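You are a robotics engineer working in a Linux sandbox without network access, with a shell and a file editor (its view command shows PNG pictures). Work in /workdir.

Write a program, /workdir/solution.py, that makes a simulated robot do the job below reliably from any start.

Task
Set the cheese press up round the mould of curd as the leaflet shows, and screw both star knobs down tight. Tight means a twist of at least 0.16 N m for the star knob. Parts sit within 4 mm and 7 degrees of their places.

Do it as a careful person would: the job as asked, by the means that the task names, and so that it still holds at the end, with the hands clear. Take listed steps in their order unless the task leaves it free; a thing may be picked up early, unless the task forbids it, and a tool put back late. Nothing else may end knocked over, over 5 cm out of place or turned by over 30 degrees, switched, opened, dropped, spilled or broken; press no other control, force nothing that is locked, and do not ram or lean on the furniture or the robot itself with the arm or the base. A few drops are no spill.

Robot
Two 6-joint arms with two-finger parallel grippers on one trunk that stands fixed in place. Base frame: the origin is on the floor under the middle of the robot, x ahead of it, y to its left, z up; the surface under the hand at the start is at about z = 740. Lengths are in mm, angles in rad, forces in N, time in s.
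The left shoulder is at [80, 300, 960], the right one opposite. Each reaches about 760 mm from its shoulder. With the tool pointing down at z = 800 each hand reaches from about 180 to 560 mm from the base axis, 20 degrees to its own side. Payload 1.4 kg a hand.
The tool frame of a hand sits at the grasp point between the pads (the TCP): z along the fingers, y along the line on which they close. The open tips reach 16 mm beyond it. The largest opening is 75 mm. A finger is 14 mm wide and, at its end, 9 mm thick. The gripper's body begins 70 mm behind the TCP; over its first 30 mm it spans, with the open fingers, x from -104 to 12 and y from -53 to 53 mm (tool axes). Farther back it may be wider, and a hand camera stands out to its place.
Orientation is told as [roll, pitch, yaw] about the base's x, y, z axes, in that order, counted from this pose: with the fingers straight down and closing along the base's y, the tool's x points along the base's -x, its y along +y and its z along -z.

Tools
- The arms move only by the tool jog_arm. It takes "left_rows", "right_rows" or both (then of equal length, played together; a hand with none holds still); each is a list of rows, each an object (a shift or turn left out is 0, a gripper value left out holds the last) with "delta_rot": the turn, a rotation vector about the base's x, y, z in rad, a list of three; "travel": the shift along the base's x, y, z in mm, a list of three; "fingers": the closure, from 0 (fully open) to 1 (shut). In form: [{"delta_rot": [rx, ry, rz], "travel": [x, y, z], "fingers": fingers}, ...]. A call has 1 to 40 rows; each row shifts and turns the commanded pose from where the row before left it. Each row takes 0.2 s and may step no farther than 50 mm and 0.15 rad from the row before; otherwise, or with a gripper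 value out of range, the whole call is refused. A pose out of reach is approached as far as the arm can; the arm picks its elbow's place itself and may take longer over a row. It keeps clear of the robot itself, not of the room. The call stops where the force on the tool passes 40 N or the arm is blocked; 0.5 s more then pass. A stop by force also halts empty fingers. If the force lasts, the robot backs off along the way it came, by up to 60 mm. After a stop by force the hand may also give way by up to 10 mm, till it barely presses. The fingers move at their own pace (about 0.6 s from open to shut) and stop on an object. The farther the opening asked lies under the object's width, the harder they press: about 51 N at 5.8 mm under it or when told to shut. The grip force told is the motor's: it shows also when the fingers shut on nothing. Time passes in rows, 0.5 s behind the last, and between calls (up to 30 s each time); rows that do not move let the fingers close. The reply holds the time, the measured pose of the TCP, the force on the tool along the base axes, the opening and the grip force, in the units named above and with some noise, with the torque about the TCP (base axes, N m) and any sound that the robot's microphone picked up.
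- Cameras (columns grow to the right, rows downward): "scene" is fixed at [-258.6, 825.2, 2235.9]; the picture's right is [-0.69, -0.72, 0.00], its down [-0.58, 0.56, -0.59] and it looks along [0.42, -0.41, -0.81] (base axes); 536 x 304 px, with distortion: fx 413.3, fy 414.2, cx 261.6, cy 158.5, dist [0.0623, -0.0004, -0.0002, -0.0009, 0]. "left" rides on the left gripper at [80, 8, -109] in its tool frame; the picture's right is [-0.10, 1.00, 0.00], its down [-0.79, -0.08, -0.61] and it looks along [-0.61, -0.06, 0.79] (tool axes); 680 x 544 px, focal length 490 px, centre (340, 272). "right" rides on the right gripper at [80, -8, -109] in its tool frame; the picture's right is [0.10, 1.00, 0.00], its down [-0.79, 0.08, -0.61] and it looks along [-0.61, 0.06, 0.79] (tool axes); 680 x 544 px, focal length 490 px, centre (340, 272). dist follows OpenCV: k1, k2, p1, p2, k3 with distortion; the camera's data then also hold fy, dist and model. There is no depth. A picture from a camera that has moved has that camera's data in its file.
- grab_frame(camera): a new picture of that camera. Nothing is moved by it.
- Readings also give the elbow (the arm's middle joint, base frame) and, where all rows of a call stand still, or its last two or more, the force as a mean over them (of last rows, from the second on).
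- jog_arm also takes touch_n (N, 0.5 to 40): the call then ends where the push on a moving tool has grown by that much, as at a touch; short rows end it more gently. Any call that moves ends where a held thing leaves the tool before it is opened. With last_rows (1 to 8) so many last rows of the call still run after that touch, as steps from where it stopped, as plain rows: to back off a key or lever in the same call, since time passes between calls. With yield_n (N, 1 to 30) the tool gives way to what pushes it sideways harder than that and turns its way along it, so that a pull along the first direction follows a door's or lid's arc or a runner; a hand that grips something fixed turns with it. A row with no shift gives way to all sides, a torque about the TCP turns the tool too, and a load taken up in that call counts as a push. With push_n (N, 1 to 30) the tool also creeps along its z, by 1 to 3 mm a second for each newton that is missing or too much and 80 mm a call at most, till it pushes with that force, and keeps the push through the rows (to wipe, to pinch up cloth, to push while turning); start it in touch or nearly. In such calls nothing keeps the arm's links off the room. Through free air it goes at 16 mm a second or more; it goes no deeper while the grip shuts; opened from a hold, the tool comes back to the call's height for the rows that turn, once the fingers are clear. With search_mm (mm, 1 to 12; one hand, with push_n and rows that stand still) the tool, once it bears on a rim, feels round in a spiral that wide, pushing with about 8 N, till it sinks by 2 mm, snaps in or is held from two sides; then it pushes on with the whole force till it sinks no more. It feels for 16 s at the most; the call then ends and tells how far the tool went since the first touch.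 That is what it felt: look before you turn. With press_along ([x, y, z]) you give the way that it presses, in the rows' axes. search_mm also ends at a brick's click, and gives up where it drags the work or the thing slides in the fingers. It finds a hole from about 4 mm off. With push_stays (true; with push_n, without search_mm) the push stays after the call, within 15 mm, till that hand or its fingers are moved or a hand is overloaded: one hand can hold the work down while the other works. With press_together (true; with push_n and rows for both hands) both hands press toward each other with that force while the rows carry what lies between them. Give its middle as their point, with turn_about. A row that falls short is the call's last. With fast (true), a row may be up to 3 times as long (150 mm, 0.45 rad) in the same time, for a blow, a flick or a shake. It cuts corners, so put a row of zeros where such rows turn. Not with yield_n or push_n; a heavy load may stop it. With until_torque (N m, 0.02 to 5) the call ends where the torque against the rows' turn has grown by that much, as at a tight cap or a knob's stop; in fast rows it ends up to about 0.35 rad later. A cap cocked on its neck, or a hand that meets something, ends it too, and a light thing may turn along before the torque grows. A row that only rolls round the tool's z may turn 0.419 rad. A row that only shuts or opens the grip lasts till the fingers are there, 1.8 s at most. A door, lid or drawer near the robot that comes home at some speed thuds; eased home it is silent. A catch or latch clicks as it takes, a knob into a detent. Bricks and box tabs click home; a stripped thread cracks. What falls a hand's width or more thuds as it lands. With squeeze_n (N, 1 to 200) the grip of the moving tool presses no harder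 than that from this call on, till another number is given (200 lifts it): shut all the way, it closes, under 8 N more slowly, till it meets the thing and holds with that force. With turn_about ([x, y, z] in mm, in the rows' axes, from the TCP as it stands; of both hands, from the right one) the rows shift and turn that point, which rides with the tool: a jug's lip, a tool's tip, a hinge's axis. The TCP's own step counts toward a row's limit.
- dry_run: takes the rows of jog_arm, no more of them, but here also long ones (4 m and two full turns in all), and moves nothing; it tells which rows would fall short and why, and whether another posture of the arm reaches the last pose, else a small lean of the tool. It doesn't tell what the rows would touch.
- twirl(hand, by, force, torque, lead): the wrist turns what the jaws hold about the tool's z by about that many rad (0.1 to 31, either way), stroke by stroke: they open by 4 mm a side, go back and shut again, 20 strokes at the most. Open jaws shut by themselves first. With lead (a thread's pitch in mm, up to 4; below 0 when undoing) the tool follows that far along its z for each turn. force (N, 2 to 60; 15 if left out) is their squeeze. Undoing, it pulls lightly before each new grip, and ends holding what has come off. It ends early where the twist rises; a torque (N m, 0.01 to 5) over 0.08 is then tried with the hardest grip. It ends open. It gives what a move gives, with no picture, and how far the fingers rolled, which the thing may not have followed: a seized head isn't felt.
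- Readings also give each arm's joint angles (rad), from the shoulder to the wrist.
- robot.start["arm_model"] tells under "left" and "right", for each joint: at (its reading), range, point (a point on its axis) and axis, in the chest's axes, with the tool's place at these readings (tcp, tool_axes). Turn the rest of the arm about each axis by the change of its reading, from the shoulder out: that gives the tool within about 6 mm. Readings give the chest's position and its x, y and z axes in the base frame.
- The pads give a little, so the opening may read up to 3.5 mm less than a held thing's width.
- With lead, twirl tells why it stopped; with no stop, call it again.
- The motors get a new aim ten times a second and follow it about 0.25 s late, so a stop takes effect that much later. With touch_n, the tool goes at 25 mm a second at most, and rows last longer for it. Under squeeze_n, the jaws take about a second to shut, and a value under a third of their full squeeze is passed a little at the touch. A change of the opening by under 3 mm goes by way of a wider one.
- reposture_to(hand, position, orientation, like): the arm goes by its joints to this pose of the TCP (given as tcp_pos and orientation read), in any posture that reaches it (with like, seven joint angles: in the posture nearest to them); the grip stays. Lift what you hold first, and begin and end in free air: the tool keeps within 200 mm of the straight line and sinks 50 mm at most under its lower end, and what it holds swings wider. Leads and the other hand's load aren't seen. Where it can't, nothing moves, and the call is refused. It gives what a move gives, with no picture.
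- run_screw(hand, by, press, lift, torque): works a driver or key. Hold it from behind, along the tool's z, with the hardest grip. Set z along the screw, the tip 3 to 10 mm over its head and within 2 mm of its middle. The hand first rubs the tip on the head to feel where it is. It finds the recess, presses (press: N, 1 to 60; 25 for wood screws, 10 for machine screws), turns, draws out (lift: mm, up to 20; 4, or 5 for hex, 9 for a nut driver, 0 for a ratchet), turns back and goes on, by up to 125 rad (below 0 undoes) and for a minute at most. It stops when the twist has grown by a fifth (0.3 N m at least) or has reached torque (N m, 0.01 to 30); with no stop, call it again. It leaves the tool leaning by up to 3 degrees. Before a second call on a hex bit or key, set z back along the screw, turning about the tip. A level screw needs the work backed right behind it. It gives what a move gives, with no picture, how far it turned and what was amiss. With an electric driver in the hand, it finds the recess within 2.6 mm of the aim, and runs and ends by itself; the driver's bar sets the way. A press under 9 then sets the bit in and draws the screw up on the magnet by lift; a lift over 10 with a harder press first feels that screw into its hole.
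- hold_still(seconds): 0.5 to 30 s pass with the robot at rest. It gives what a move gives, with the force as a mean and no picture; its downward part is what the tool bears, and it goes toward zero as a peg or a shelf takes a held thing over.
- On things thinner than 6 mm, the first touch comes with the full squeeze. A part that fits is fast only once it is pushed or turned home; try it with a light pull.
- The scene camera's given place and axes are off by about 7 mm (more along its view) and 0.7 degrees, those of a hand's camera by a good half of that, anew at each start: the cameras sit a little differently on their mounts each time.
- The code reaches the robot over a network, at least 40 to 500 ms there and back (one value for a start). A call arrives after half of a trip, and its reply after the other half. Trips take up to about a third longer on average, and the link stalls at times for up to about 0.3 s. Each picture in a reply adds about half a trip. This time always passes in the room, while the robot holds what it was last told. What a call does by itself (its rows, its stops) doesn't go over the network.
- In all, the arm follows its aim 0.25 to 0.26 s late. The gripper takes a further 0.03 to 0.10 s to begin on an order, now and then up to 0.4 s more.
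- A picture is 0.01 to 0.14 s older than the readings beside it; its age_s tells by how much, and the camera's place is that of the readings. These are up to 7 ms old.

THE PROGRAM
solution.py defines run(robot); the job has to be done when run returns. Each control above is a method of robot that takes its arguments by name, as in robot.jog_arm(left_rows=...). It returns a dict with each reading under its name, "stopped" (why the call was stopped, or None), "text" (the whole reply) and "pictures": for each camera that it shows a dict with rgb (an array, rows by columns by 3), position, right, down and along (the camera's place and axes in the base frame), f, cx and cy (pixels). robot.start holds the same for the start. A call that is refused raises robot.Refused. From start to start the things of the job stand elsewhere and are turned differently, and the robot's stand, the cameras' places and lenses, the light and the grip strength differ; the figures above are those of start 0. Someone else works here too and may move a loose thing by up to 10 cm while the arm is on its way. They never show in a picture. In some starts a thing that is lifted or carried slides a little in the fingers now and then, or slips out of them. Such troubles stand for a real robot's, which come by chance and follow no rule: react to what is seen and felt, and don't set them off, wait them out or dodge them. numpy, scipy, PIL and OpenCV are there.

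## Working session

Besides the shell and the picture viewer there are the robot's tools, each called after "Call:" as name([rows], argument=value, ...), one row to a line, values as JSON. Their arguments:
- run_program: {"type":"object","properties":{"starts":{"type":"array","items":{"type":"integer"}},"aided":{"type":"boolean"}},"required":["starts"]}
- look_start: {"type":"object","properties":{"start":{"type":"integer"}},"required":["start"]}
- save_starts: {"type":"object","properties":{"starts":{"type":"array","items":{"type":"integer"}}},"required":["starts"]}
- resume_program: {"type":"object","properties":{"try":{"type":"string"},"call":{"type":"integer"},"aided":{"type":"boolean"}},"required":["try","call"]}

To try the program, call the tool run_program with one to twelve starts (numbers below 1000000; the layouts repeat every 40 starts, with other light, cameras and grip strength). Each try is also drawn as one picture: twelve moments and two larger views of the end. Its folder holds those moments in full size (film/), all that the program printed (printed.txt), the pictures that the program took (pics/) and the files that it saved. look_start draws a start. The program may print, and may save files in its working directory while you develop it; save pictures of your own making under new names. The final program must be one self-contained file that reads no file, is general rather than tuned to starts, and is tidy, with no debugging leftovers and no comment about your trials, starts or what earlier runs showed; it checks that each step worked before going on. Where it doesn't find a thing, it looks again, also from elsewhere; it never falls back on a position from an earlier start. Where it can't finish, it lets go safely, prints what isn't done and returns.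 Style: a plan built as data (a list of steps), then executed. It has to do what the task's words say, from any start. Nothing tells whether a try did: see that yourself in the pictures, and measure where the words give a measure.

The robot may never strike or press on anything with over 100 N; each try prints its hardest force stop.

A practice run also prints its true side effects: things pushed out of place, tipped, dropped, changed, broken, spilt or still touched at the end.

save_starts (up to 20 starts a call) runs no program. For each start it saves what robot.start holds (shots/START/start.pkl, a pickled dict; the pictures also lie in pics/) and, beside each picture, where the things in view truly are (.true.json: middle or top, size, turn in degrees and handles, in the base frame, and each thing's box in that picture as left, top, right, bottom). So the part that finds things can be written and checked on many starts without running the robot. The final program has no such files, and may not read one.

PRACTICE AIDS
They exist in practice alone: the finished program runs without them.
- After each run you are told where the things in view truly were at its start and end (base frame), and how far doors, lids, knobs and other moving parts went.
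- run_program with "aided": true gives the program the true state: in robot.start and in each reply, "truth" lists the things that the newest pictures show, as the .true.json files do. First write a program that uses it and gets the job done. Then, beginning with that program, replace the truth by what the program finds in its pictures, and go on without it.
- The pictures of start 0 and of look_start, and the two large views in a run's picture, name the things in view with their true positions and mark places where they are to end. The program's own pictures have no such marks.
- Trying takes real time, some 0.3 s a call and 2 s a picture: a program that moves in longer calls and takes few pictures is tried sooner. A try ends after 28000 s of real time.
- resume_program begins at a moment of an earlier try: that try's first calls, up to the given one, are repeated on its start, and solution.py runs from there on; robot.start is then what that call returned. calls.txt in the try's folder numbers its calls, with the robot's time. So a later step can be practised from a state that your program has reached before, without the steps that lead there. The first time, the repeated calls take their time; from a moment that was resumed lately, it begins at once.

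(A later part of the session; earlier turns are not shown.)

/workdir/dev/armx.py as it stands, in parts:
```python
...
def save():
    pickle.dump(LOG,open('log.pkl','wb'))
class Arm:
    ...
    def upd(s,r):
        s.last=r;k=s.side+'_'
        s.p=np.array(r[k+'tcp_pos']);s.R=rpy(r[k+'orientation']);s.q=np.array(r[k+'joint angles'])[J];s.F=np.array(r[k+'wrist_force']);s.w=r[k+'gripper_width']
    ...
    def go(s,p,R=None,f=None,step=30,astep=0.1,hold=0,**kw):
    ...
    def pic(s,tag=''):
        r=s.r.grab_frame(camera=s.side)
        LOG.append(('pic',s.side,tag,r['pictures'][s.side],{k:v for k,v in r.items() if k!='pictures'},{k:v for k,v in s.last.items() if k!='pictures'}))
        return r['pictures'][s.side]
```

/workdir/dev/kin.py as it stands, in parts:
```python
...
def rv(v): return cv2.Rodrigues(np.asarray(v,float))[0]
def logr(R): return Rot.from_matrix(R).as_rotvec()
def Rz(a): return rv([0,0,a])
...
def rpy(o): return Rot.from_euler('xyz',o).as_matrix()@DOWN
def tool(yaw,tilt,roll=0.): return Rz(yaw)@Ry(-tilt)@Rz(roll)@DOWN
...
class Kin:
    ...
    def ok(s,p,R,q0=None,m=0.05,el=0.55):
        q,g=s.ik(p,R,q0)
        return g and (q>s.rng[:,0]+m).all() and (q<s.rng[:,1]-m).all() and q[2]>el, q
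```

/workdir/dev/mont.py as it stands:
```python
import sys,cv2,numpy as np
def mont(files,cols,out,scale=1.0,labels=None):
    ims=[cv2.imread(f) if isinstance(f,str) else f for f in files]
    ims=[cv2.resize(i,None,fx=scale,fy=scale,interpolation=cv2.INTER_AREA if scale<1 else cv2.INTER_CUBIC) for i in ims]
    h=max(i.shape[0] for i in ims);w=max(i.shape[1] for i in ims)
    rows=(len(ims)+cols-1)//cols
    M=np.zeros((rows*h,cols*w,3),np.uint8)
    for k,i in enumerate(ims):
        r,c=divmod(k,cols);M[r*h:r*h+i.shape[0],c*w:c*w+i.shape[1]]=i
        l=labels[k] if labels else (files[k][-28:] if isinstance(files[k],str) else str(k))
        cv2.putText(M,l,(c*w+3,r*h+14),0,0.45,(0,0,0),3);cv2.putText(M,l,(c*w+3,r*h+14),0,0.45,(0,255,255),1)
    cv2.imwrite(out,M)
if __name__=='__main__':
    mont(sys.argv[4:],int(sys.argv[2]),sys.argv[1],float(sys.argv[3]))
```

View /workdir/dev/m1.png

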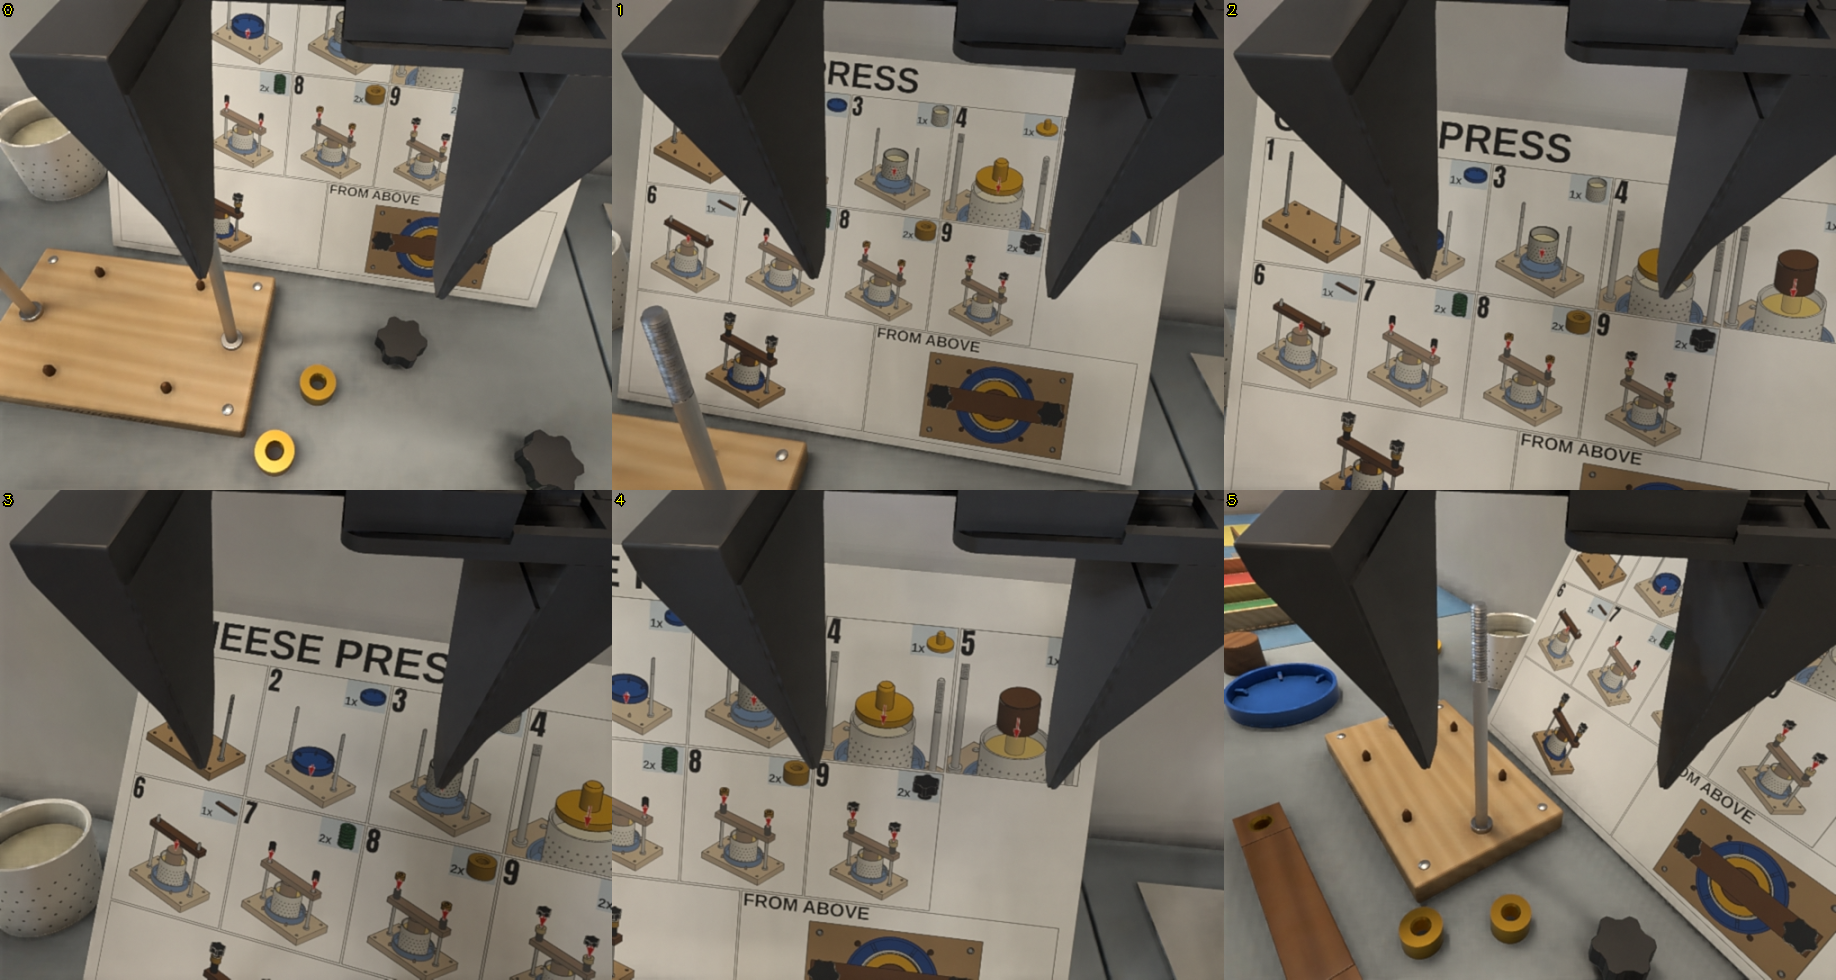

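View /workdir/dev/m2.png

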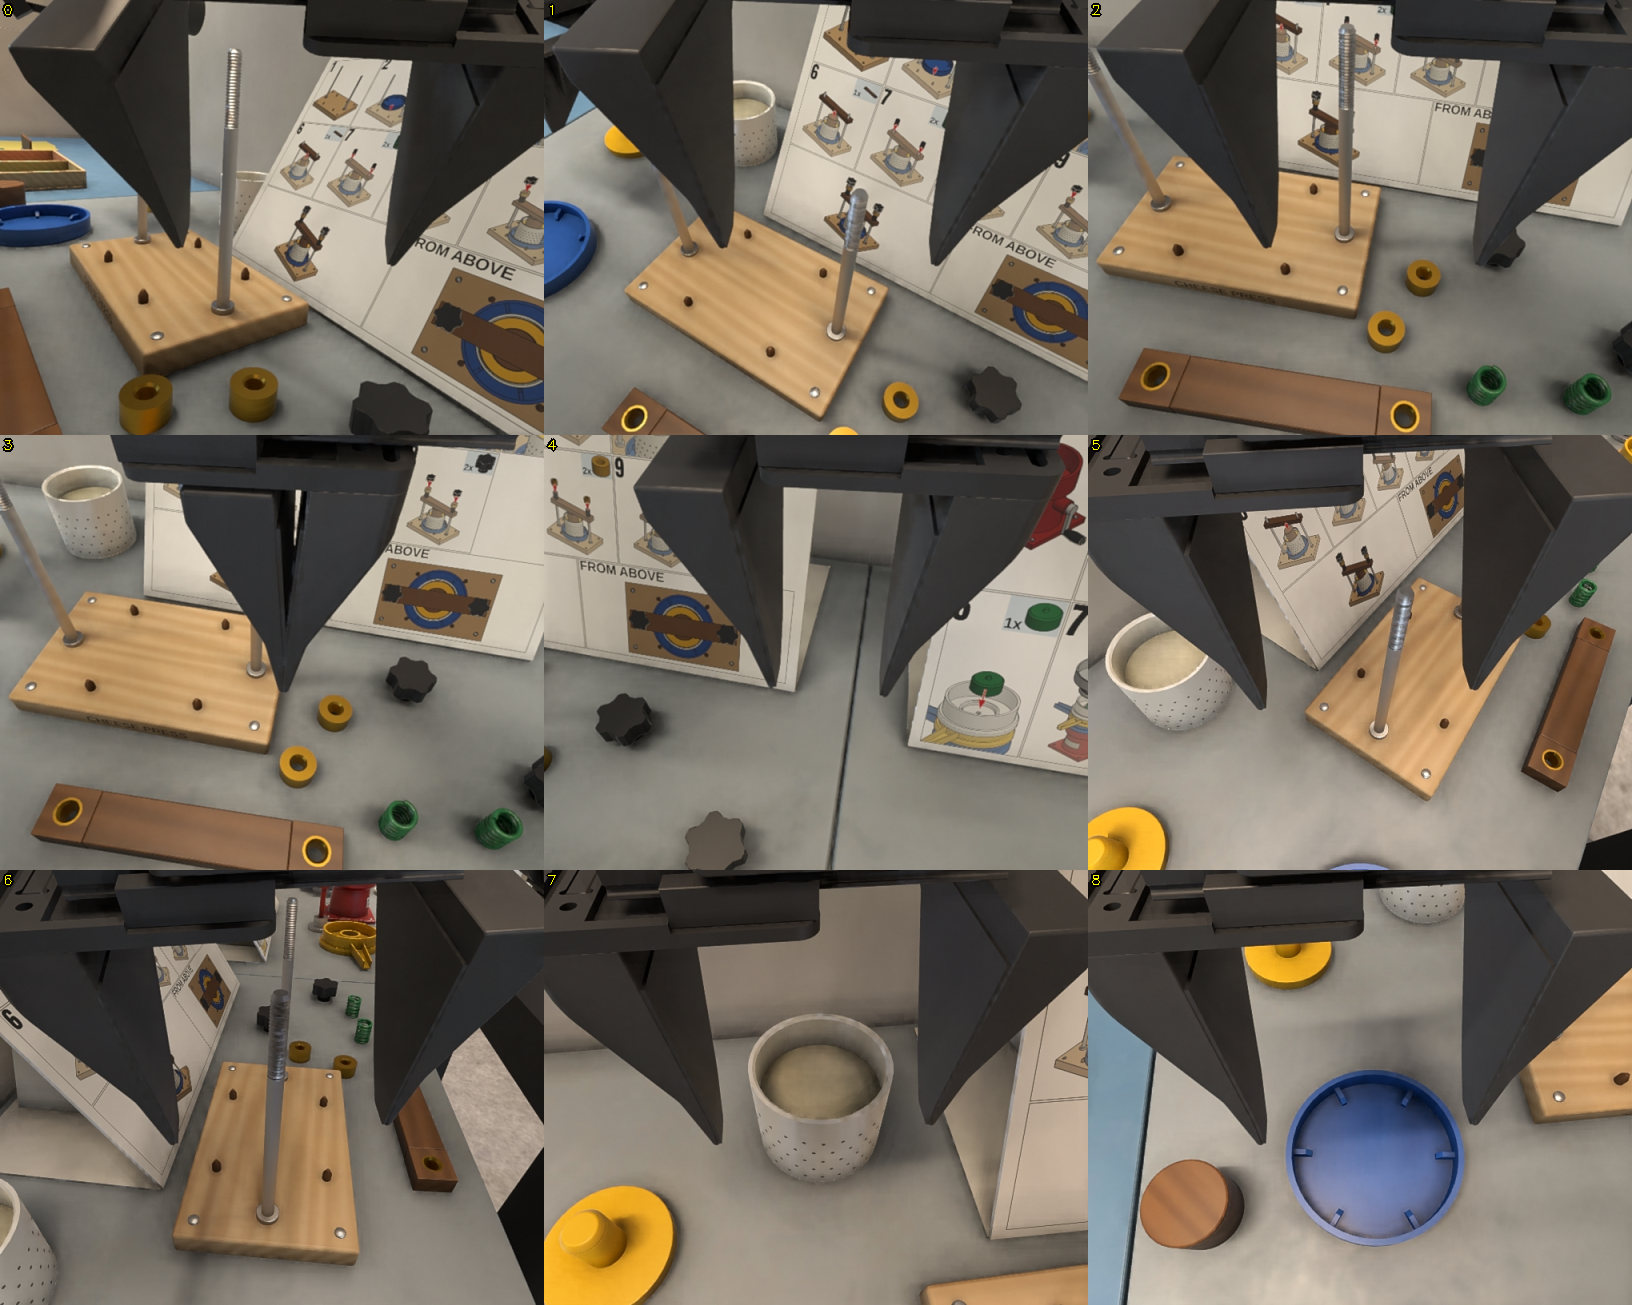

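```bash
cd /workdir; cat > dev/t3.py <<'E'
import sys; sys.path.insert(0,'dev')
from kin import *
from scipy.optimize import least_squares
L=[e for e in pickle.load(open('runs/005_start6/log.pkl','rb')) if e[0]=='pic']
def m2(t,x,y): r,c=divmod(t,3); return (6+t,679-((x-544*c+.5)/.8-.5),543-((y-435*r+.5)/.8-.5))
def m1(t,x,y): r,c=divmod(t,3); return (t,679-((x-612*c+.5)/.9-.5),543-((y-490*r+.5)/.9-.5))
obs={
'sNL':[m2(0,83,247),m2(1,641,291),m2(2,1119,251),m2(3,31,686),m2(5,1426,773),m2(6,340,1232),m1(5,1341,737)],
'sNR':[m2(0,157,336),m2(1,815,392),m2(2,1342,290),m2(3,254,726),m2(6,330,1071),m1(0,227,409),m1(5,1424,865)],
'sFL':[m2(2,1180,165),m2(3,92,600),m2(5,1325,711),m2(6,193,1220),m1(0,53,260),m1(5,1441,709)],
'sFR':[m2(0,287,299),m2(1,873,291),m2(5,1424,585),m2(6,233,1069),m1(0,257,287),m1(5,1542,807)],
'pNL':[m2(0,108,256),m2(1,688,301),m2(2,1178,250),m2(3,90,685),m2(5,1444,723),m2(6,327,1175),m1(0,49,370),m1(5,1366,756)],
'pNR':[m2(0,143,297),m2(1,770,351),m2(2,1285,268),m2(3,197,704),m2(6,324,1101),m1(0,166,387),m1(5,1407,815)],
'pFL':[m2(0,197,243),m2(1,747,233),m2(3,134,609),m2(5,1361,673),m2(6,216,1166),m1(0,99,271),m1(5,1453,727)],
'pFR':[m2(0,245,273),m2(1,823,272),m2(2,1313,188),m2(3,225,623),m2(6,233,1094),m1(0,200,285),m1(5,1502,775)],
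'rL':[m2(0,143,239),m2(1,689,249),m2(2,1161,203),m2(3,73,638),m2(5,1379,730),m2(6,267,1215),m1(0,30,311)],
'rR':[m2(0,223,306),m2(1,836,332),m2(2,1344,235),m2(3,256,670),m1(0,231,341),m1(5,1481,825)],
'tR':[m2(0,235,49),m2(1,861,193),m2(2,1346,27),m1(5,1479,603),m2(6,292,898)],
'tL':[m2(5,1405,594),m2(6,281,992)],
'thR':[m2(0,232,129),m2(2,1346,110),m1(5,1480,683),m2(6,289,956)],
'cNL':[m2(0,70,247),m2(1,625,290),m2(2,1097,260),m2(3,10,696),m2(5,1429,794),m2(6,358,1250),m1(5,1325,735)],
'cNR':[m2(0,146,358),m2(1,822,413),m2(2,1357,307),m2(3,268,744),m2(6,341,1071),m1(0,243,430),m1(5,1418,891)],
'cFR':[m2(0,309,304),m2(1,888,289),m2(2,1382,185),m2(6,224,1063),m1(0,275,278),m1(5,1561,811)],
'cFL':[m2(3,84,591),m2(5,1306,712),m2(6,175,1234),m1(0,45,249)],
'col1':[m2(0,254,382),m2(2,1423,273),m2(3,335,708),m1(0,318,381),m1(5,1511,912),m2(6,300,1047)],
'col2':[m2(0,146,389),m2(1,901,400),m2(2,1386,329),m2(3,298,764),m1(0,274,450),m1(5,1421,926),m2(6,345,1062)],
'knob':[m2(1,996,386),m2(3,411,675),m1(0,402,338)],
'barL':[m2(2,1155,375),m2(3,68,811),m2(5,1553,759),m2(6,433,1164),m1(5,1260,822),m2(1,634,418)],
'barR':[m2(2,1404,415),m2(3,316,851),m2(5,1597,632)],
}
known={'col1':[381,-118,756],'col2':[325,-93,756],'knob':[424,-184,768],'barL':[260-88*np.cos(np.radians(88)),-25+88,758],'barR':[260+3.07,-25-88,758]}
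names=list(obs);cams=sorted({o[0] for l in obs.values() for o in l})
def cam(i,x):
    p=L[i][3];C=np.array([p['right'],p['down'],p['along']]).T
    return p['position']+x[:3],rv(x[3:]/100)@C
def tri(l):
    A=np.zeros((3,3));b=np.zeros(3)
    for i,u,v in l:
        t,C=cam(i,np.zeros(6));d=C@[(u-340)/489.8,(v-272)/489.8,1];d/=np.linalg.norm(d);M=np.eye(3)-np.outer(d,d);A+=M;b+=M@t
    return np.linalg.solve(A,b)
x0=np.r_[np.zeros(6*len(cams)),np.ravel([tri(obs[n]) for n in names])]
def res(x):
    P=dict(zip(names,x[6*len(cams):].reshape(-1,3)));r=[]
    CC={c:cam(c,x[6*k:6*k+6]) for k,c in enumerate(cams)}
    for n in names:
        for i,u,v in obs[n]:
            t,C=CC[i];c=C.T@(P[n]-t);r+=[489.8*c[0]/c[2]+339.5-u,489.8*c[1]/c[2]+271.5-v]
        if n in known:r+=list((P[n]-known[n])*2)
    r+=[(P['sNL'][2]-P[k][2])*5 for k in ('sNR','sFL','sFR')]+list((P['tR']-P['rR'])[:2]*3)
    return np.array(r)
s=least_squares(res,x0,loss='soft_l1');print(np.sqrt(np.mean(s.fun**2)))
P=dict(zip(names,s.x[6*len(cams):].reshape(-1,3)))
c=(P['sNL']+P['sNR']+P['sFL']+P['sFR'])/4;d=P['sNL']+P['sFL']-P['sNR']-P['sFR'];a=np.arctan2(-d[0],d[1]);print(c,np.degrees(a))
for n in names: print(n,(Rz(-a)@(P[n]-[c[0],c[1],740])).round(1),P[n].round(1))
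for k,i in enumerate(cams):
    x=s.x[6*k:6*k+6];r=L[i][5];sd=L[i][1]+'_';p=np.array(r[sd+'tcp_pos']);t0=L[i][3]['position']
    print(i,sd,'dcam',x[:3].round(1),np.degrees(x[3:]/100).round(1),'dtcp',(t0+x[:3]+rv(x[3:]/100)@(p-t0)-p).round(1),np.array(r[sd+'joint angles'])[J])
E
python3 dev/t3.py
```

```text
5.477100133987209
[402.24871146  44.38364807 763.061409  ] -0.060612823037699916
sNL [-56.   97.9  23.1] [346.3 142.4 763.1]
sNR [-55.8 -97.6  23.1] [346.4 -53.2 763.1]
sFL [56. 98. 23.] [458.4 142.3 763. ]
sFR [ 55.8 -98.3  23.1] [457.9 -54.  763.1]
pNL [-46.8  47.8  26.9] [355.5  92.2 766.9]
pNR [-46.9 -47.1  26.9] [355.3  -2.6 766.9]
pFL [47.8 48.  27.9] [450.1  92.3 767.9]
pFR [ 47.4 -47.1  28.4] [449.6  -2.8 768.4]
rL [ 0.7 89.  25.7] [403.  133.4 765.7]
rR [ -1.2 -88.3  26. ] [401.  -43.9 766. ]
tR [ -1.2 -88.4 209.6] [400.9 -44.  949.6]
tL [ -2.1  85.7 208.5] [400.3 130.1 948.5]
thR [ -1.9 -90.  158.5] [400.3 -45.6 898.5]
cNL [-67.5 110.9  21.9] [334.8 155.4 761.9]
cNR [ -67.5 -111.7   18.7] [334.6 -67.3 758.7]
cFR [  68.3 -111.7   22.1] [470.5 -67.4 762.1]
cFL [ 66.7 111.5  23.9] [469.1 155.8 763.9]
col1 [ -21.2 -162.6   16. ] [ 380.9 -118.2  756. ]
col2 [ -77.2 -137.3   16.1] [324.9 -92.8 756.1]
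knob [  22.  -228.3   27.9] [ 424.  -184.   767.9]
barL [-145.4   18.5   18.1] [256.9  63.1 758.1]
barR [-138.8 -157.6   17.9] [ 263.3 -113.1  757.9]
0 right_ dcam [-4.3  2.9 -3.2] [-1.5 -0.5  1.8] dtcp [-3.6  2.6 -2.8] [0.541 0.37  1.306 1.463 1.571 0.538]
5 right_ dcam [-5.7 -0.6 -3.2] [-1.6 -0.8  1.3] dtcp [-6.5 -1.2 -4.6] [ 0.393  0.024  1.874  0.946  1.438 -0.405]
6 right_ dcam [-3.6  1.5 -5.9] [-1.7 -1.   1. ] dtcp [-4.9  1.9 -7.5] [ 0.293 -0.126  2.445  0.225  1.237 -0.426]
7 right_ dcam [-7.8  2.4 -3.5] [-1.6 -0.9  1.2] dtcp [-6.9  1.  -3.4] [0.7   0.536 1.031 1.532 1.583 0.302]
8 right_ dcam [-2.2 -0.3 -4.6] [-1.4 -0.4  1.8] dtcp [-1.9 -0.3 -4.3] [0.737 0.257 1.669 1.187 1.6   0.689]
9 right_ dcam [-1.8  3.7 -1.7] [-2.1 -0.3  1.7] dtcp [-1.6  2.3 -1.8] [0.735 0.255 1.67  1.187 1.599 0.689]
11 left_ dcam [ 7.3 -1.1  6.4] [ 2.3  2.9 -0.7] dtcp [0.8 2.9 1.5] [ 0.363  0.396  1.304  1.44   1.567 -0.504]
12 left_ dcam [ 5.9 -0.1 -1.6] [ 1.3  2.9 -0.8] dtcp [ 0.1  1.8 -4.4] [ 0.286  0.29   1.597  1.141  1.34  -1.089]
```

```bash
cd /workdir; cat > dev/t4.py <<'E'
import sys; sys.path.insert(0,'dev')
from kin import *
st=pickle.load(open('shots/1/start.pkl','rb'))
K=Kin(st,'left');d=np.radians
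def okm(p,R):
    for q0 in (None,[0,0.6,1.0,0.5,1.0,-1.0],[0,0.6,1.0,0.0,0.6,0.0]):
        g,q=K.ok(np.array(p,float),R,q0,el=0.6)
        if g: return g
    return False
print('bar: max x with yaw -90, left arm')
for y in (150,95,0,-50):
  for z in (890,965):
    o=[]
    for t in (0,15,30,45,60,75,90):
        xs=[x for x in range(380,640,10) if okm([x,y,z],tool(d(-90),d(t)))]
        o.append(f'{min(xs)}-{max(xs)}' if xs else '-')
    print(y,z,o)
print('knob: yaw range (rel. radial) at z=965')
for r in (420,470,520,550,585):
    o=[]
    for t in (15,30,45,60,75):
        ys=[a for a in range(-120,121,5) if okm([60+r,300,965],tool(d(a),d(t)))]
        o.append(f'{min(ys)}..{max(ys)}' if ys else '-')
    print(r,o)
E
time python3 dev/t4.py
```

```text
bar: max x with yaw -90, left arm
150 890 ['380-510', '380-530', '380-550', '380-560', '380-570', '380-580', '-']
150 965 ['380-440', '380-480', '380-510', '380-530', '380-550', '380-560', '-']
95 890 ['380-490', '380-520', '380-540', '380-560', '380-580', '380-600', '390-510']
95 965 ['380-410', '380-470', '380-510', '380-530', '380-560', '380-580', '380-510']
0 890 ['380-420', '380-470', '380-510', '380-540', '380-580', '380-610', '380-630']
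0 965 ['-', '380-420', '380-470', '380-510', '380-550', '380-590', '380-630']
-50 890 ['-', '380-430', '380-480', '380-530', '380-560', '380-600', '380-630']
-50 965 ['-', '380-380', '380-440', '380-490', '380-540', '380-590', '380-630']
knob: yaw range (rel. radial) at z=965
420 ['-90..90', '-85..85', '-80..80', '-80..80', '-70..70']
470 ['-55..55', '-75..75', '-75..75', '-75..75', '-70..70']
520 ['-', '-45..45', '-65..65', '-70..70', '-70..70']
550 ['-', '-10..10', '-55..55', '-65..65', '-70..70']
585 ['-', '-', '-40..40', '-55..55', '-65..65']
real	2m34.842s
user	2m30.205s
sys	0m0.167s
```

```bash
cd /workdir; cat >> dev/kin.py <<'E'
def aik(side,p,R):
    s=1 if side=='left' else -1
    z=R[:,2];x=R[:,0];W=np.asarray(p,float)-166*z-44.5*x
    az=np.arctan2(W[1]-300*s,W[0]-60);r=np.hypot(W[1]-300*s,W[0]-60)
    er=np.array([np.cos(az),np.sin(az),0]);et=np.array([-np.sin(az),np.cos(az),0])
    t=np.arctan2(z@er,-z[2]);d5=np.arcsin(np.clip(z@et,-1,1))
    a,b=r-20-74.2*np.sin(t),W[2]-960+74.2*np.cos(t)
    c=(a*a+b*b-264**2-252.2**2)/(2*264*252.2)
    if abs(c)>1:return None
    g=np.arccos(c);q2=np.arctan2(a,b)-np.arctan2(252.2*np.sin(g),264+252.2*np.cos(g));q3=g+0.24
    x5=-(np.cos(t)*er+np.array([0,0,np.sin(t)]))
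    q6=np.arctan2(np.cross(x5,x)@z,x5@x)
    return np.array([-s*az,q2,q3,np.pi-t-q2-q3,np.pi/2+s*d5,-s*q6])
LO=np.array([-2.58,-1.53,0.62,-1.5,0.15,-2.0]);HI=np.array([3.0,2.0,2.9,1.45,3.0,2.0])
def reach(side,p,R):
    q=aik(side,p,R)
    return q is not None and (q>LO).all() and (q<HI).all()
E
cat > dev/t5.py <<'E'
import sys; sys.path.insert(0,'dev')
from kin import *
L=pickle.load(open('runs/005_start6/log.pkl','rb'))
for e in L[::4]:
    if e[0]=='jog':
        r=e[4];k=e[1]+'_';print(e[1],(aik(e[1],r[k+'tcp_pos'],rpy(r[k+'orientation']))-np.array(r[k+'joint angles'])[J]).round(3))
E
python3 dev/t5.py
cat > dev/e2.py <<'E'
def run(robot):
    A={s:Arm(robot,s) for s in ('left','right')};d=np.radians
    tr={t['name']:t for t in robot.start['truth']}
    c=np.array(tr['press leaflet']['centre'])+[-185,151,0];c[2]=762
    rng=np.random.default_rng(int(c[0]))
    for a in A.values(): a.go([380,a.p[1],990],tool(0,d(10)))
    for side,a in A.items():
        s=1 if side=='left' else -1
        n=0
        while n<18:
            R=tool(-s*rng.uniform(-0.3,1.9),rng.uniform(-0.2,0.7),rng.normal(0,0.25))
            look=R@np.array([-0.42,0,0.9])
            cam=c+rng.normal(0,25,3)*[1,1,0]-look*rng.uniform(260,480)
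            p=cam-R@[80,0,-109]
            near=min(np.hypot(*(p-c-[0,k*88,0])[:2]) for k in (-1,1))
            if p[2]<(985 if near<170 else 880) or cam[2]<900 or p[0]<230 or p[0]>c[0]+60 or p[1]*s<-60: continue
            hi=np.r_[p[:2],max(p[2],990)];h0=np.r_[a.cp[:2],max(a.cp[2],990)]
            w=logr(R@a.cR.T)
            if not(all(reach(side,h0+(hi-h0)*u,rv(w*u)@a.cR) for u in np.linspace(0,1,9)) and reach(side,p,R)):continue
            if h0[2]>a.cp[2]+1:a.go(h0)
            a.go(hi,R)
            if hi[2]>p[2]+1:a.go(p)
            robot.hold_still(seconds=0.5);a.pic('cal');n+=1
        a.go(np.r_[a.cp[:2],max(a.cp[2],990)])
        a.go([380,300*s,990],tool(0,d(15)))
    L,R=A['left'],A['right']
    L.go([500,260,900],tool(0,0));print(aik('left',L.cp,L.cR))
    r=robot.hold_still(seconds=2);L.upd(r);print(L.p,L.q)
    L.go([400,260,950],tool(0,0))
    L.go([380,120,1000],tool(0,d(30)))
    R.go([380,-200,1010],tool(d(85),d(45)));R.pic('hand')
    L.go([380,120,1000],tool(d(-45),d(30)));R.pic('hand')
    L.go([380,120,1000],tool(d(-90),d(45)));R.pic('hand');L.pic('hand')
    L.go([380,120,1000],tool(d(-90),d(70)));R.pic('hand')
    L.go([380,120,1000],tool(d(45),d(30)));R.pic('hand')
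    save()
E
cat dev/kin.py dev/armx.py dev/e2.py > solution.py
```

```text
right [-0.001  0.003 -0.002  0.002  0.     0.002]
right [-0.     0.005 -0.007  0.004  0.001  0.001]
right [-0.001  0.002 -0.003  0.002  0.    -0.001]
left [-0.001  0.002 -0.003  0.001 -0.001 -0.002]
```

Call:
run_program(starts=[3,1], aided=true)

```text
start 3: the program ran to its end; ended at 210 s after 170 calls; force stops 0; side effects: none; picture: runs/006_start3/film.png
truly, at the start (base frame, mm): whey tray middle [360.0, 318.0, 751.0], turned 87.0 degrees; curd mould middle [632.0, 252.0, 779.0], turned -158.0 degrees; press follower middle [537.0, 367.0, 763.0], turned 92.0 degrees; pusher block middle [411.0, 464.0, 761.0], turned 133.0 degrees; pressure bar middle [319.0, 80.0, 749.0], turned -97.0 degrees; press spring middle [363.0, -82.0, 756.0], turned -127.0 degrees; brass collar middle [470.0, -54.0, 748.0], turned 179.0 degrees; press spring middle [289.0, -145.0, 756.0], turned 93.0 degrees; brass collar middle [338.0, -168.0, 748.0], turned -173.0 degrees; star knob middle [396.0, -231.0, 754.0], turned -91.0 degrees; star knob middle [465.0, -225.0, 754.0], turned -27.0 degrees; cream spout middle [327.0, -470.0, 757.0], turned 100.0 degrees; tap block middle [393.0, -605.0, 754.0], turned 90.0 degrees; separator leaflet middle [597.0, -580.0, 873.0], turned -90.0 degrees; press leaflet middle [644.0, -55.0, 873.0], turned -90.0 degrees; skim milk spout middle [163.0, -525.0, 757.0], turned 82.0 degrees
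truly, at the end (base frame, mm): whey tray middle [360.0, 318.0, 751.0], turned 87.0 degrees; curd mould middle [632.0, 252.0, 779.0], turned -158.0 degrees; press follower middle [537.0, 367.0, 763.0], turned 92.0 degrees; pusher block middle [411.0, 464.0, 761.0], turned 133.0 degrees; pressure bar middle [319.0, 80.0, 749.0], turned -97.0 degrees; press spring middle [363.0, -82.0, 756.0], turned -127.0 degrees; brass collar middle [470.0, -54.0, 748.0], turned 179.0 degrees; press spring middle [289.0, -145.0, 756.0], turned 93.0 degrees; brass collar middle [338.0, -168.0, 748.0], turned -173.0 degrees; star knob middle [396.0, -231.0, 754.0], turned -91.0 degrees; star knob middle [465.0, -225.0, 754.0], turned -27.0 degrees; press leaflet middle [644.0, -55.0, 873.0], turned -90.0 degrees; cream spout middle [327.0, -470.0, 757.0], turned 100.0 degrees; tap plug middle [393.0, -605.0, 799.0], turned 90.0 degrees
2.196  0.375  1.834  0.463]  
right cmd [252.6  -3.  990. ] err [-2.  -2.7 -2.1] [-0.3  0.3  0. ] F [ 0.  -0.3 -1.5] w 74.9 q [ 1.065 -0.103  1.977  0.656  1.833  0.461]  
right cmd [414.2 -90.4 994.6] err [-2.1  0.3 -0. ] [-0.2 -0.2  0.1] F [6.3 4.  2.8] w 74.9 q [ 0.515  0.435  1.223  1.267  1.297 -0.998]  
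right cmd [256.   46.1 990. ] err [ 0.6 -2.1  1.2] [-0.   0.2  0.3] F [-2.5 -6.  -2.8] w 74.9 q [1.138 0.471 1.189 1.353 1.986 0.953]  
right cmd [256.   46.1 970.5] err [ 0.1 -1.4 -0.5] [-0.3  0.3  0.3] F [2.4 6.3 3.3] w 74.9 q [1.14  0.469 1.276 1.274 1.986 0.955]  
right cmd [256.   46.1 990. ] err [ 0.9 -1.1  2.1] [0.3 0.1 0.3] F [-1.  -4.1 -2.5] w 74.9 q [1.138 0.471 1.183 1.353 1.986 0.953]  
right cmd [347.4  11.9 990. ] err [-0.3 -0.7 -0.2] [ 0.2 -0.2  0.1] F [-5.7 -7.3 -3.5] w 74.9 q [ 0.838  0.572  1.03   1.302  1.587 -0.047]  
right cmd [347.4  11.9 988.9] err [ 0.3 -0.6  1. ] [ 0.2 -0.2 -0. ] F [ 0.  -0.2 -0.4] w 74.9 q [ 0.836  0.572  1.03   1.3    1.587 -0.047]  
right cmd [347.4  11.9 990. ] err [ 0.2 -1.  -0.1] [ 0.1 -0.1 -0. ] F [-0.5 -0.9 -0.7] w 74.9 q [ 0.834  0.572  1.03   1.302  1.587 -0.047]  
right cmd [ 380. -300.  990.] err [-0.6 -1.9 -1. ] [0.1 0.3 0. ] F [-5.  -0.1 -3.3] w 74.9 q [-0.007  0.11   1.66   1.115  1.567 -0.007]  
left cmd [500. 260. 900.] err [38.6 -1.8 15.9] [-0.5 -9.1 -0.2] F [-13.6   1.5  -6. ] w 75.3 q [0.082 0.979 0.621 1.382 1.574 0.077]  
[0.08237253 0.95475614 0.74614928 1.44068723 1.57079633 0.08237253]
[543.8 257.4 919.6] [0.082 0.967 0.628 1.36  1.574 0.077]
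left cmd [400. 260. 950.] err [ 0.3  2.  17.5] [ 0.3  0.9 -0.2] F [ 7.4 -1.3  2. ] w 75.3 q [0.101 0.464 1.304 1.389 1.574 0.096]  
left cmd [ 380.  120. 1000.] err [ 2.3 -0.2 13.8] [-0.1  0.5 -0.2] F [-1.5  1.8 -2. ] w 75.3 q [0.574 0.11  1.604 0.983 1.838 0.508]  
right cmd [ 380. -200. 1010.] err [-0.2 -2.8 -0.6] [-0.2  0.  -0.2] F [-4.8 -1.  -1.4] w 74.9 q [ 0.037  0.117  1.658  1.241  0.798 -1.391]  
left cmd [ 380.  120. 1000.] err [ 2.3  0.  16.2] [-0.1 -0.3  0.3] F [-1.   0.6 -1.8] w 75.3 q [ 0.473  0.066  1.653  0.913  1.421 -0.269]  
left cmd [ 380.  120. 1000.] err [ 1.6  1.2 15.9] [ 0.  -0.3  0.3] F [-1.5 -1.   1.7] w 75.3 q [ 0.281  0.157  1.595  1.11   0.827 -1.176]  
left cmd [ 380.  120. 1000.] err [ 2.3  0.6 13.9] [0.3 0.1 0.1] F [4.8 0.5 0.9] w 75.3 q [ 0.119  0.124  1.84   0.864  0.372 -1.236]  
left cmd [ 380.  120. 1000.] err [ 1.1  0.8 16.7] [-0.2 -0.1 -0.3] F [-2.2  3.4 -3.1] w 75.3 q [0.63  0.318 1.312 1.417 2.086 1.388]

start 1: the program ran to its end; ended at 215 s after 175 calls; force stops 0; side effects: none; picture: runs/006_start1/film.png
truly, at the start (base frame, mm): whey tray middle [437.0, 212.0, 751.0], turned 91.0 degrees; curd mould middle [693.0, 212.0, 779.0], turned 65.0 degrees; press follower middle [587.0, 346.0, 763.0], turned -163.0 degrees; pusher block middle [557.0, 207.0, 761.0], turned 163.0 degrees; pressure bar middle [419.0, 25.0, 749.0], turned -117.0 degrees; press spring middle [544.0, -148.0, 756.0], turned -167.0 degrees; brass collar middle [579.0, -367.0, 748.0], turned 131.0 degrees; press spring middle [464.0, -171.0, 756.0], turned 18.0 degrees; brass collar middle [400.0, -157.0, 748.0], turned -145.0 degrees; star knob middle [555.0, -302.0, 754.0], turned 12.0 degrees; star knob middle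 [457.0, -267.0, 754.0], turned 137.0 degrees; cream spout middle [427.0, -570.0, 757.0], turned 100.0 degrees; press leaflet middle [733.0, -126.0, 873.0], turned -93.0 degrees; linen tray middle [388.0, 652.0, 758.0], turned -90.0 degrees; skim milk spout middle [263.0, -625.0, 757.0], turned 82.0 degrees; tap plug middle [493.0, -705.0, 799.0], turned 90.0 degrees
truly, at the end (base frame, mm): whey tray middle [437.0, 212.0, 751.0], turned 91.0 degrees; curd mould middle [693.0, 212.0, 779.0], turned 65.0 degrees; press follower middle [587.0, 346.0, 763.0], turned -163.0 degrees; pusher block middle [557.0, 207.0, 761.0], turned 163.0 degrees; pressure bar middle [419.0, 25.0, 749.0], turned -117.0 degrees; press spring middle [544.0, -148.0, 756.0], turned -167.0 degrees; brass collar middle [579.0, -367.0, 748.0], turned 131.0 degrees; press spring middle [464.0, -171.0, 756.0], turned 18.0 degrees; brass collar middle [400.0, -157.0, 748.0], turned -145.0 degrees; star knob middle [555.0, -302.0, 754.0], turned 12.0 degrees; star knob middle [457.0, -267.0, 754.0], turned 137.0 degrees; press leaflet middle [733.0, -126.0, 873.0], turned -93.0 degrees
1.211 2.131 1.098]  
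right cmd [337.3  37.6 918.2] err [-1.6 -2.6  1.2] [ 0.3 -0.1  0. ] F [1.3 2.8 0.1] w 75.2 q [1.009 0.49  1.48  0.93  2.131 1.1  ]  
right cmd [337.3  37.6 990. ] err [-1.6 -2.3  1.1] [ 0.5 -0.1  0. ] F [-0.6 -0.4 -2.3] w 75.2 q [1.011 0.483 1.206 1.21  2.131 1.1  ]  
right cmd [ 451.7 -106.3  990. ] err [-1.8 -1.7  1. ] [ 0.1 -0.4 -0.3] F [-7.3 -1.8 -3.1] w 75.2 q [ 0.476  0.59   0.998  1.311  1.484 -0.548]  
right cmd [ 451.7 -106.3  989. ] err [-1.6 -1.6  1.6] [ 0.1 -0.4 -0.3] F [3.3 2.8 2. ] w 75.2 q [ 0.476  0.592  1.     1.309  1.484 -0.548]  
right cmd [ 451.7 -106.3  990. ] err [-1.8 -2.6  0.7] [ 0.1 -0.2 -0.2] F [-2.8 -0.9 -2. ] w 75.2 q [ 0.475  0.592  0.998  1.312  1.484 -0.55 ]  
right cmd [355.7 -88.  990. ] err [-1.1 -2.3  0.3] [-0.   0.4  0.3] F [5.7 2.  2.2] w 75.2 q [ 0.592  0.07   1.74   0.855  1.496 -0.059]  
right cmd [355.7 -88.  966.2] err [-0.8 -1.7  1.1] [ 0.1 -0.1  0.2] F [5.6 2.7 3.6] w 75.2 q [ 0.593  0.066  1.836  0.752  1.501 -0.058]  
right cmd [355.7 -88.  990. ] err [-0.6 -3.3 -2.3] [0.  0.2 0.1] F [ 0.4  1.1 -2.2] w 75.2 q [ 0.59   0.066  1.756  0.841  1.499 -0.059]  
right cmd [ 380. -300.  990.] err [-2.  -1.6  0.6] [ 0.2 -0.3  0.2] F [-1.4 -0.9 -1.4] w 75.2 q [-0.007  0.094  1.67   1.108  1.566 -0.009]  
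left cmd [500. 260. 900.] err [-0.2  0.3  3.1] [ 0.   0.1 -0.1] F [-8.5  1.4 -1.4] w 74.9 q [0.082 0.955 0.735 1.454 1.571 0.08 ]  
[0.08237253 0.95475614 0.74614928 1.44068723 1.57079633 0.08237253]
[500.2 260.5 903.2] [0.082 0.953 0.735 1.452 1.571 0.08 ]
left cmd [400. 260. 950.] err [ 1.8  0.1 -0.6] [0.  0.1 0. ] F [ 5.7 -0.8  1. ] w 74.9 q [0.103 0.456 1.386 1.302 1.571 0.103]  
left cmd [ 380.  120. 1000.] err [-1.  -1.2  0. ] [-0.1  0.3  0.1] F [ 4.2 -2.   2.2] w 74.9 q [0.583 0.096 1.674 0.927 1.847 0.522]  
right cmd [ 380. -200. 1010.] err [-1.6 -5.  -1.7] [-0.1  0.  -0.6] F [-5.9  2.1 -3. ] w 75.2 q [ 0.03   0.11   1.669  1.237  0.796 -1.393]  
left cmd [ 380.  120. 1000.] err [-1.4 -0.7  0.7] [ 0.2 -0.   0.2] F [-4.6  1.8 -3.5] w 74.9 q [ 0.48   0.059  1.721  0.859  1.426 -0.264]  
left cmd [ 380.  120. 1000.] err [-1.1  0.3  0.4] [-0.   0.1  0.1] F [-2.2 -0.3 -1.8] w 74.9 q [ 0.284  0.152  1.66   1.054  0.826 -1.176]  
left cmd [ 380.  120. 1000.] err [ 0.4 -0.8 -0.1] [0.4 0.2 0.2] F [ 1.  -2.1 -2.5] w 74.9 q [ 0.126  0.12   1.902  0.785  0.377 -1.213]  
left cmd [ 380.  120. 1000.] err [-0.2  1.3  1.5] [-0.2 -0.1  0.2] F [ 2.2 -2.4 -0.2] w 74.9 q [0.63  0.305 1.388 1.36  2.086 1.398]
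```

```bash
cd /workdir; cat > dev/t5.py <<'E'
import sys; sys.path.insert(0,'dev')
from kin import *
from mont import mont
L=pickle.load(open('runs/006_start3/log.pkl','rb'))
for e in L:
    if e[0]=='jog' and abs(e[4]['left_tcp_pos'][0]-538.6)<1: print(e[2][0],len(e[2]));print(e[4]['text']);print(e[4].keys())
ims=[e[3]['rgb'][::-1,::-1,::-1].copy() for e in L if e[0]=='pic' and e[2]=='hand']
mont(ims,3,'dev/m1.png',0.9)
ims=[e[3]['rgb'][::-1,::-1,::-1].copy() for e in L if e[0]=='pic' and e[2]=='cal']
mont(ims[::2],6,'dev/m2.png',0.4)
E
python3 dev/t5.py
```

```text
{'travel': [20.0, -6.666666666666667, -15.0], 'delta_rot': [0.0, 0.04363323129985824, 0.0]} 6
t: 186.5
left_tcp_pos: [538.6, 258.2, 915.9]
left_orientation: [-0.009, -0.159, -0.003]
left_wrist_force: [-13.6, 1.5, -6.0]
left_torque: [-0.05, -1.01, -0.01]
left_gripper_width: 75.3
left_finger_force: 0.0
left_joint angles: [0.082, 0.979, 0.0, 0.621, 1.382, 1.574, 0.077]
left_elbow: [300.1, 278.7, 1106.6]
right_tcp_pos: [379.7, -301.4, 989.2]
right_orientation: [0.0, -0.262, 0.0]
right_wrist_force: [-0.6, -0.8, -0.1]
right_torque: [-0.02, 0.0, -0.01]
right_gripper_width: 74.9
right_finger_force: 0.1
right_joint angles: [-0.003, 0.106, 0.0, 1.665, 1.108, 1.569, -0.003]
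right_elbow: [108.2, -299.7, 1221.1]
left joints allow a turn about the tool's z of: [2.094, -1.92]
chest position: [-0.0, -0.0, 960.0]
chest axes: [[1.0, 0.0, 0.0], [0.0, 1.0, 0.0], [0.0, 0.0, 1.0]]
dict_keys(['stopped', 'text', 't', 'left_tcp_pos', 'left_orientation', 'left_wrist_force', 'left_torque', 'left_gripper_width', 'left_finger_force', 'left_joint angles', 'left_elbow', 'right_tcp_pos', 'right_orientation', 'right_wrist_force', 'right_torque', 'right_gripper_width', 'right_finger_force', 'right_joint angles', 'right_elbow', "left joints allow a turn about the tool's z of", 'chest position', 'chest axes', 'truth'])
```

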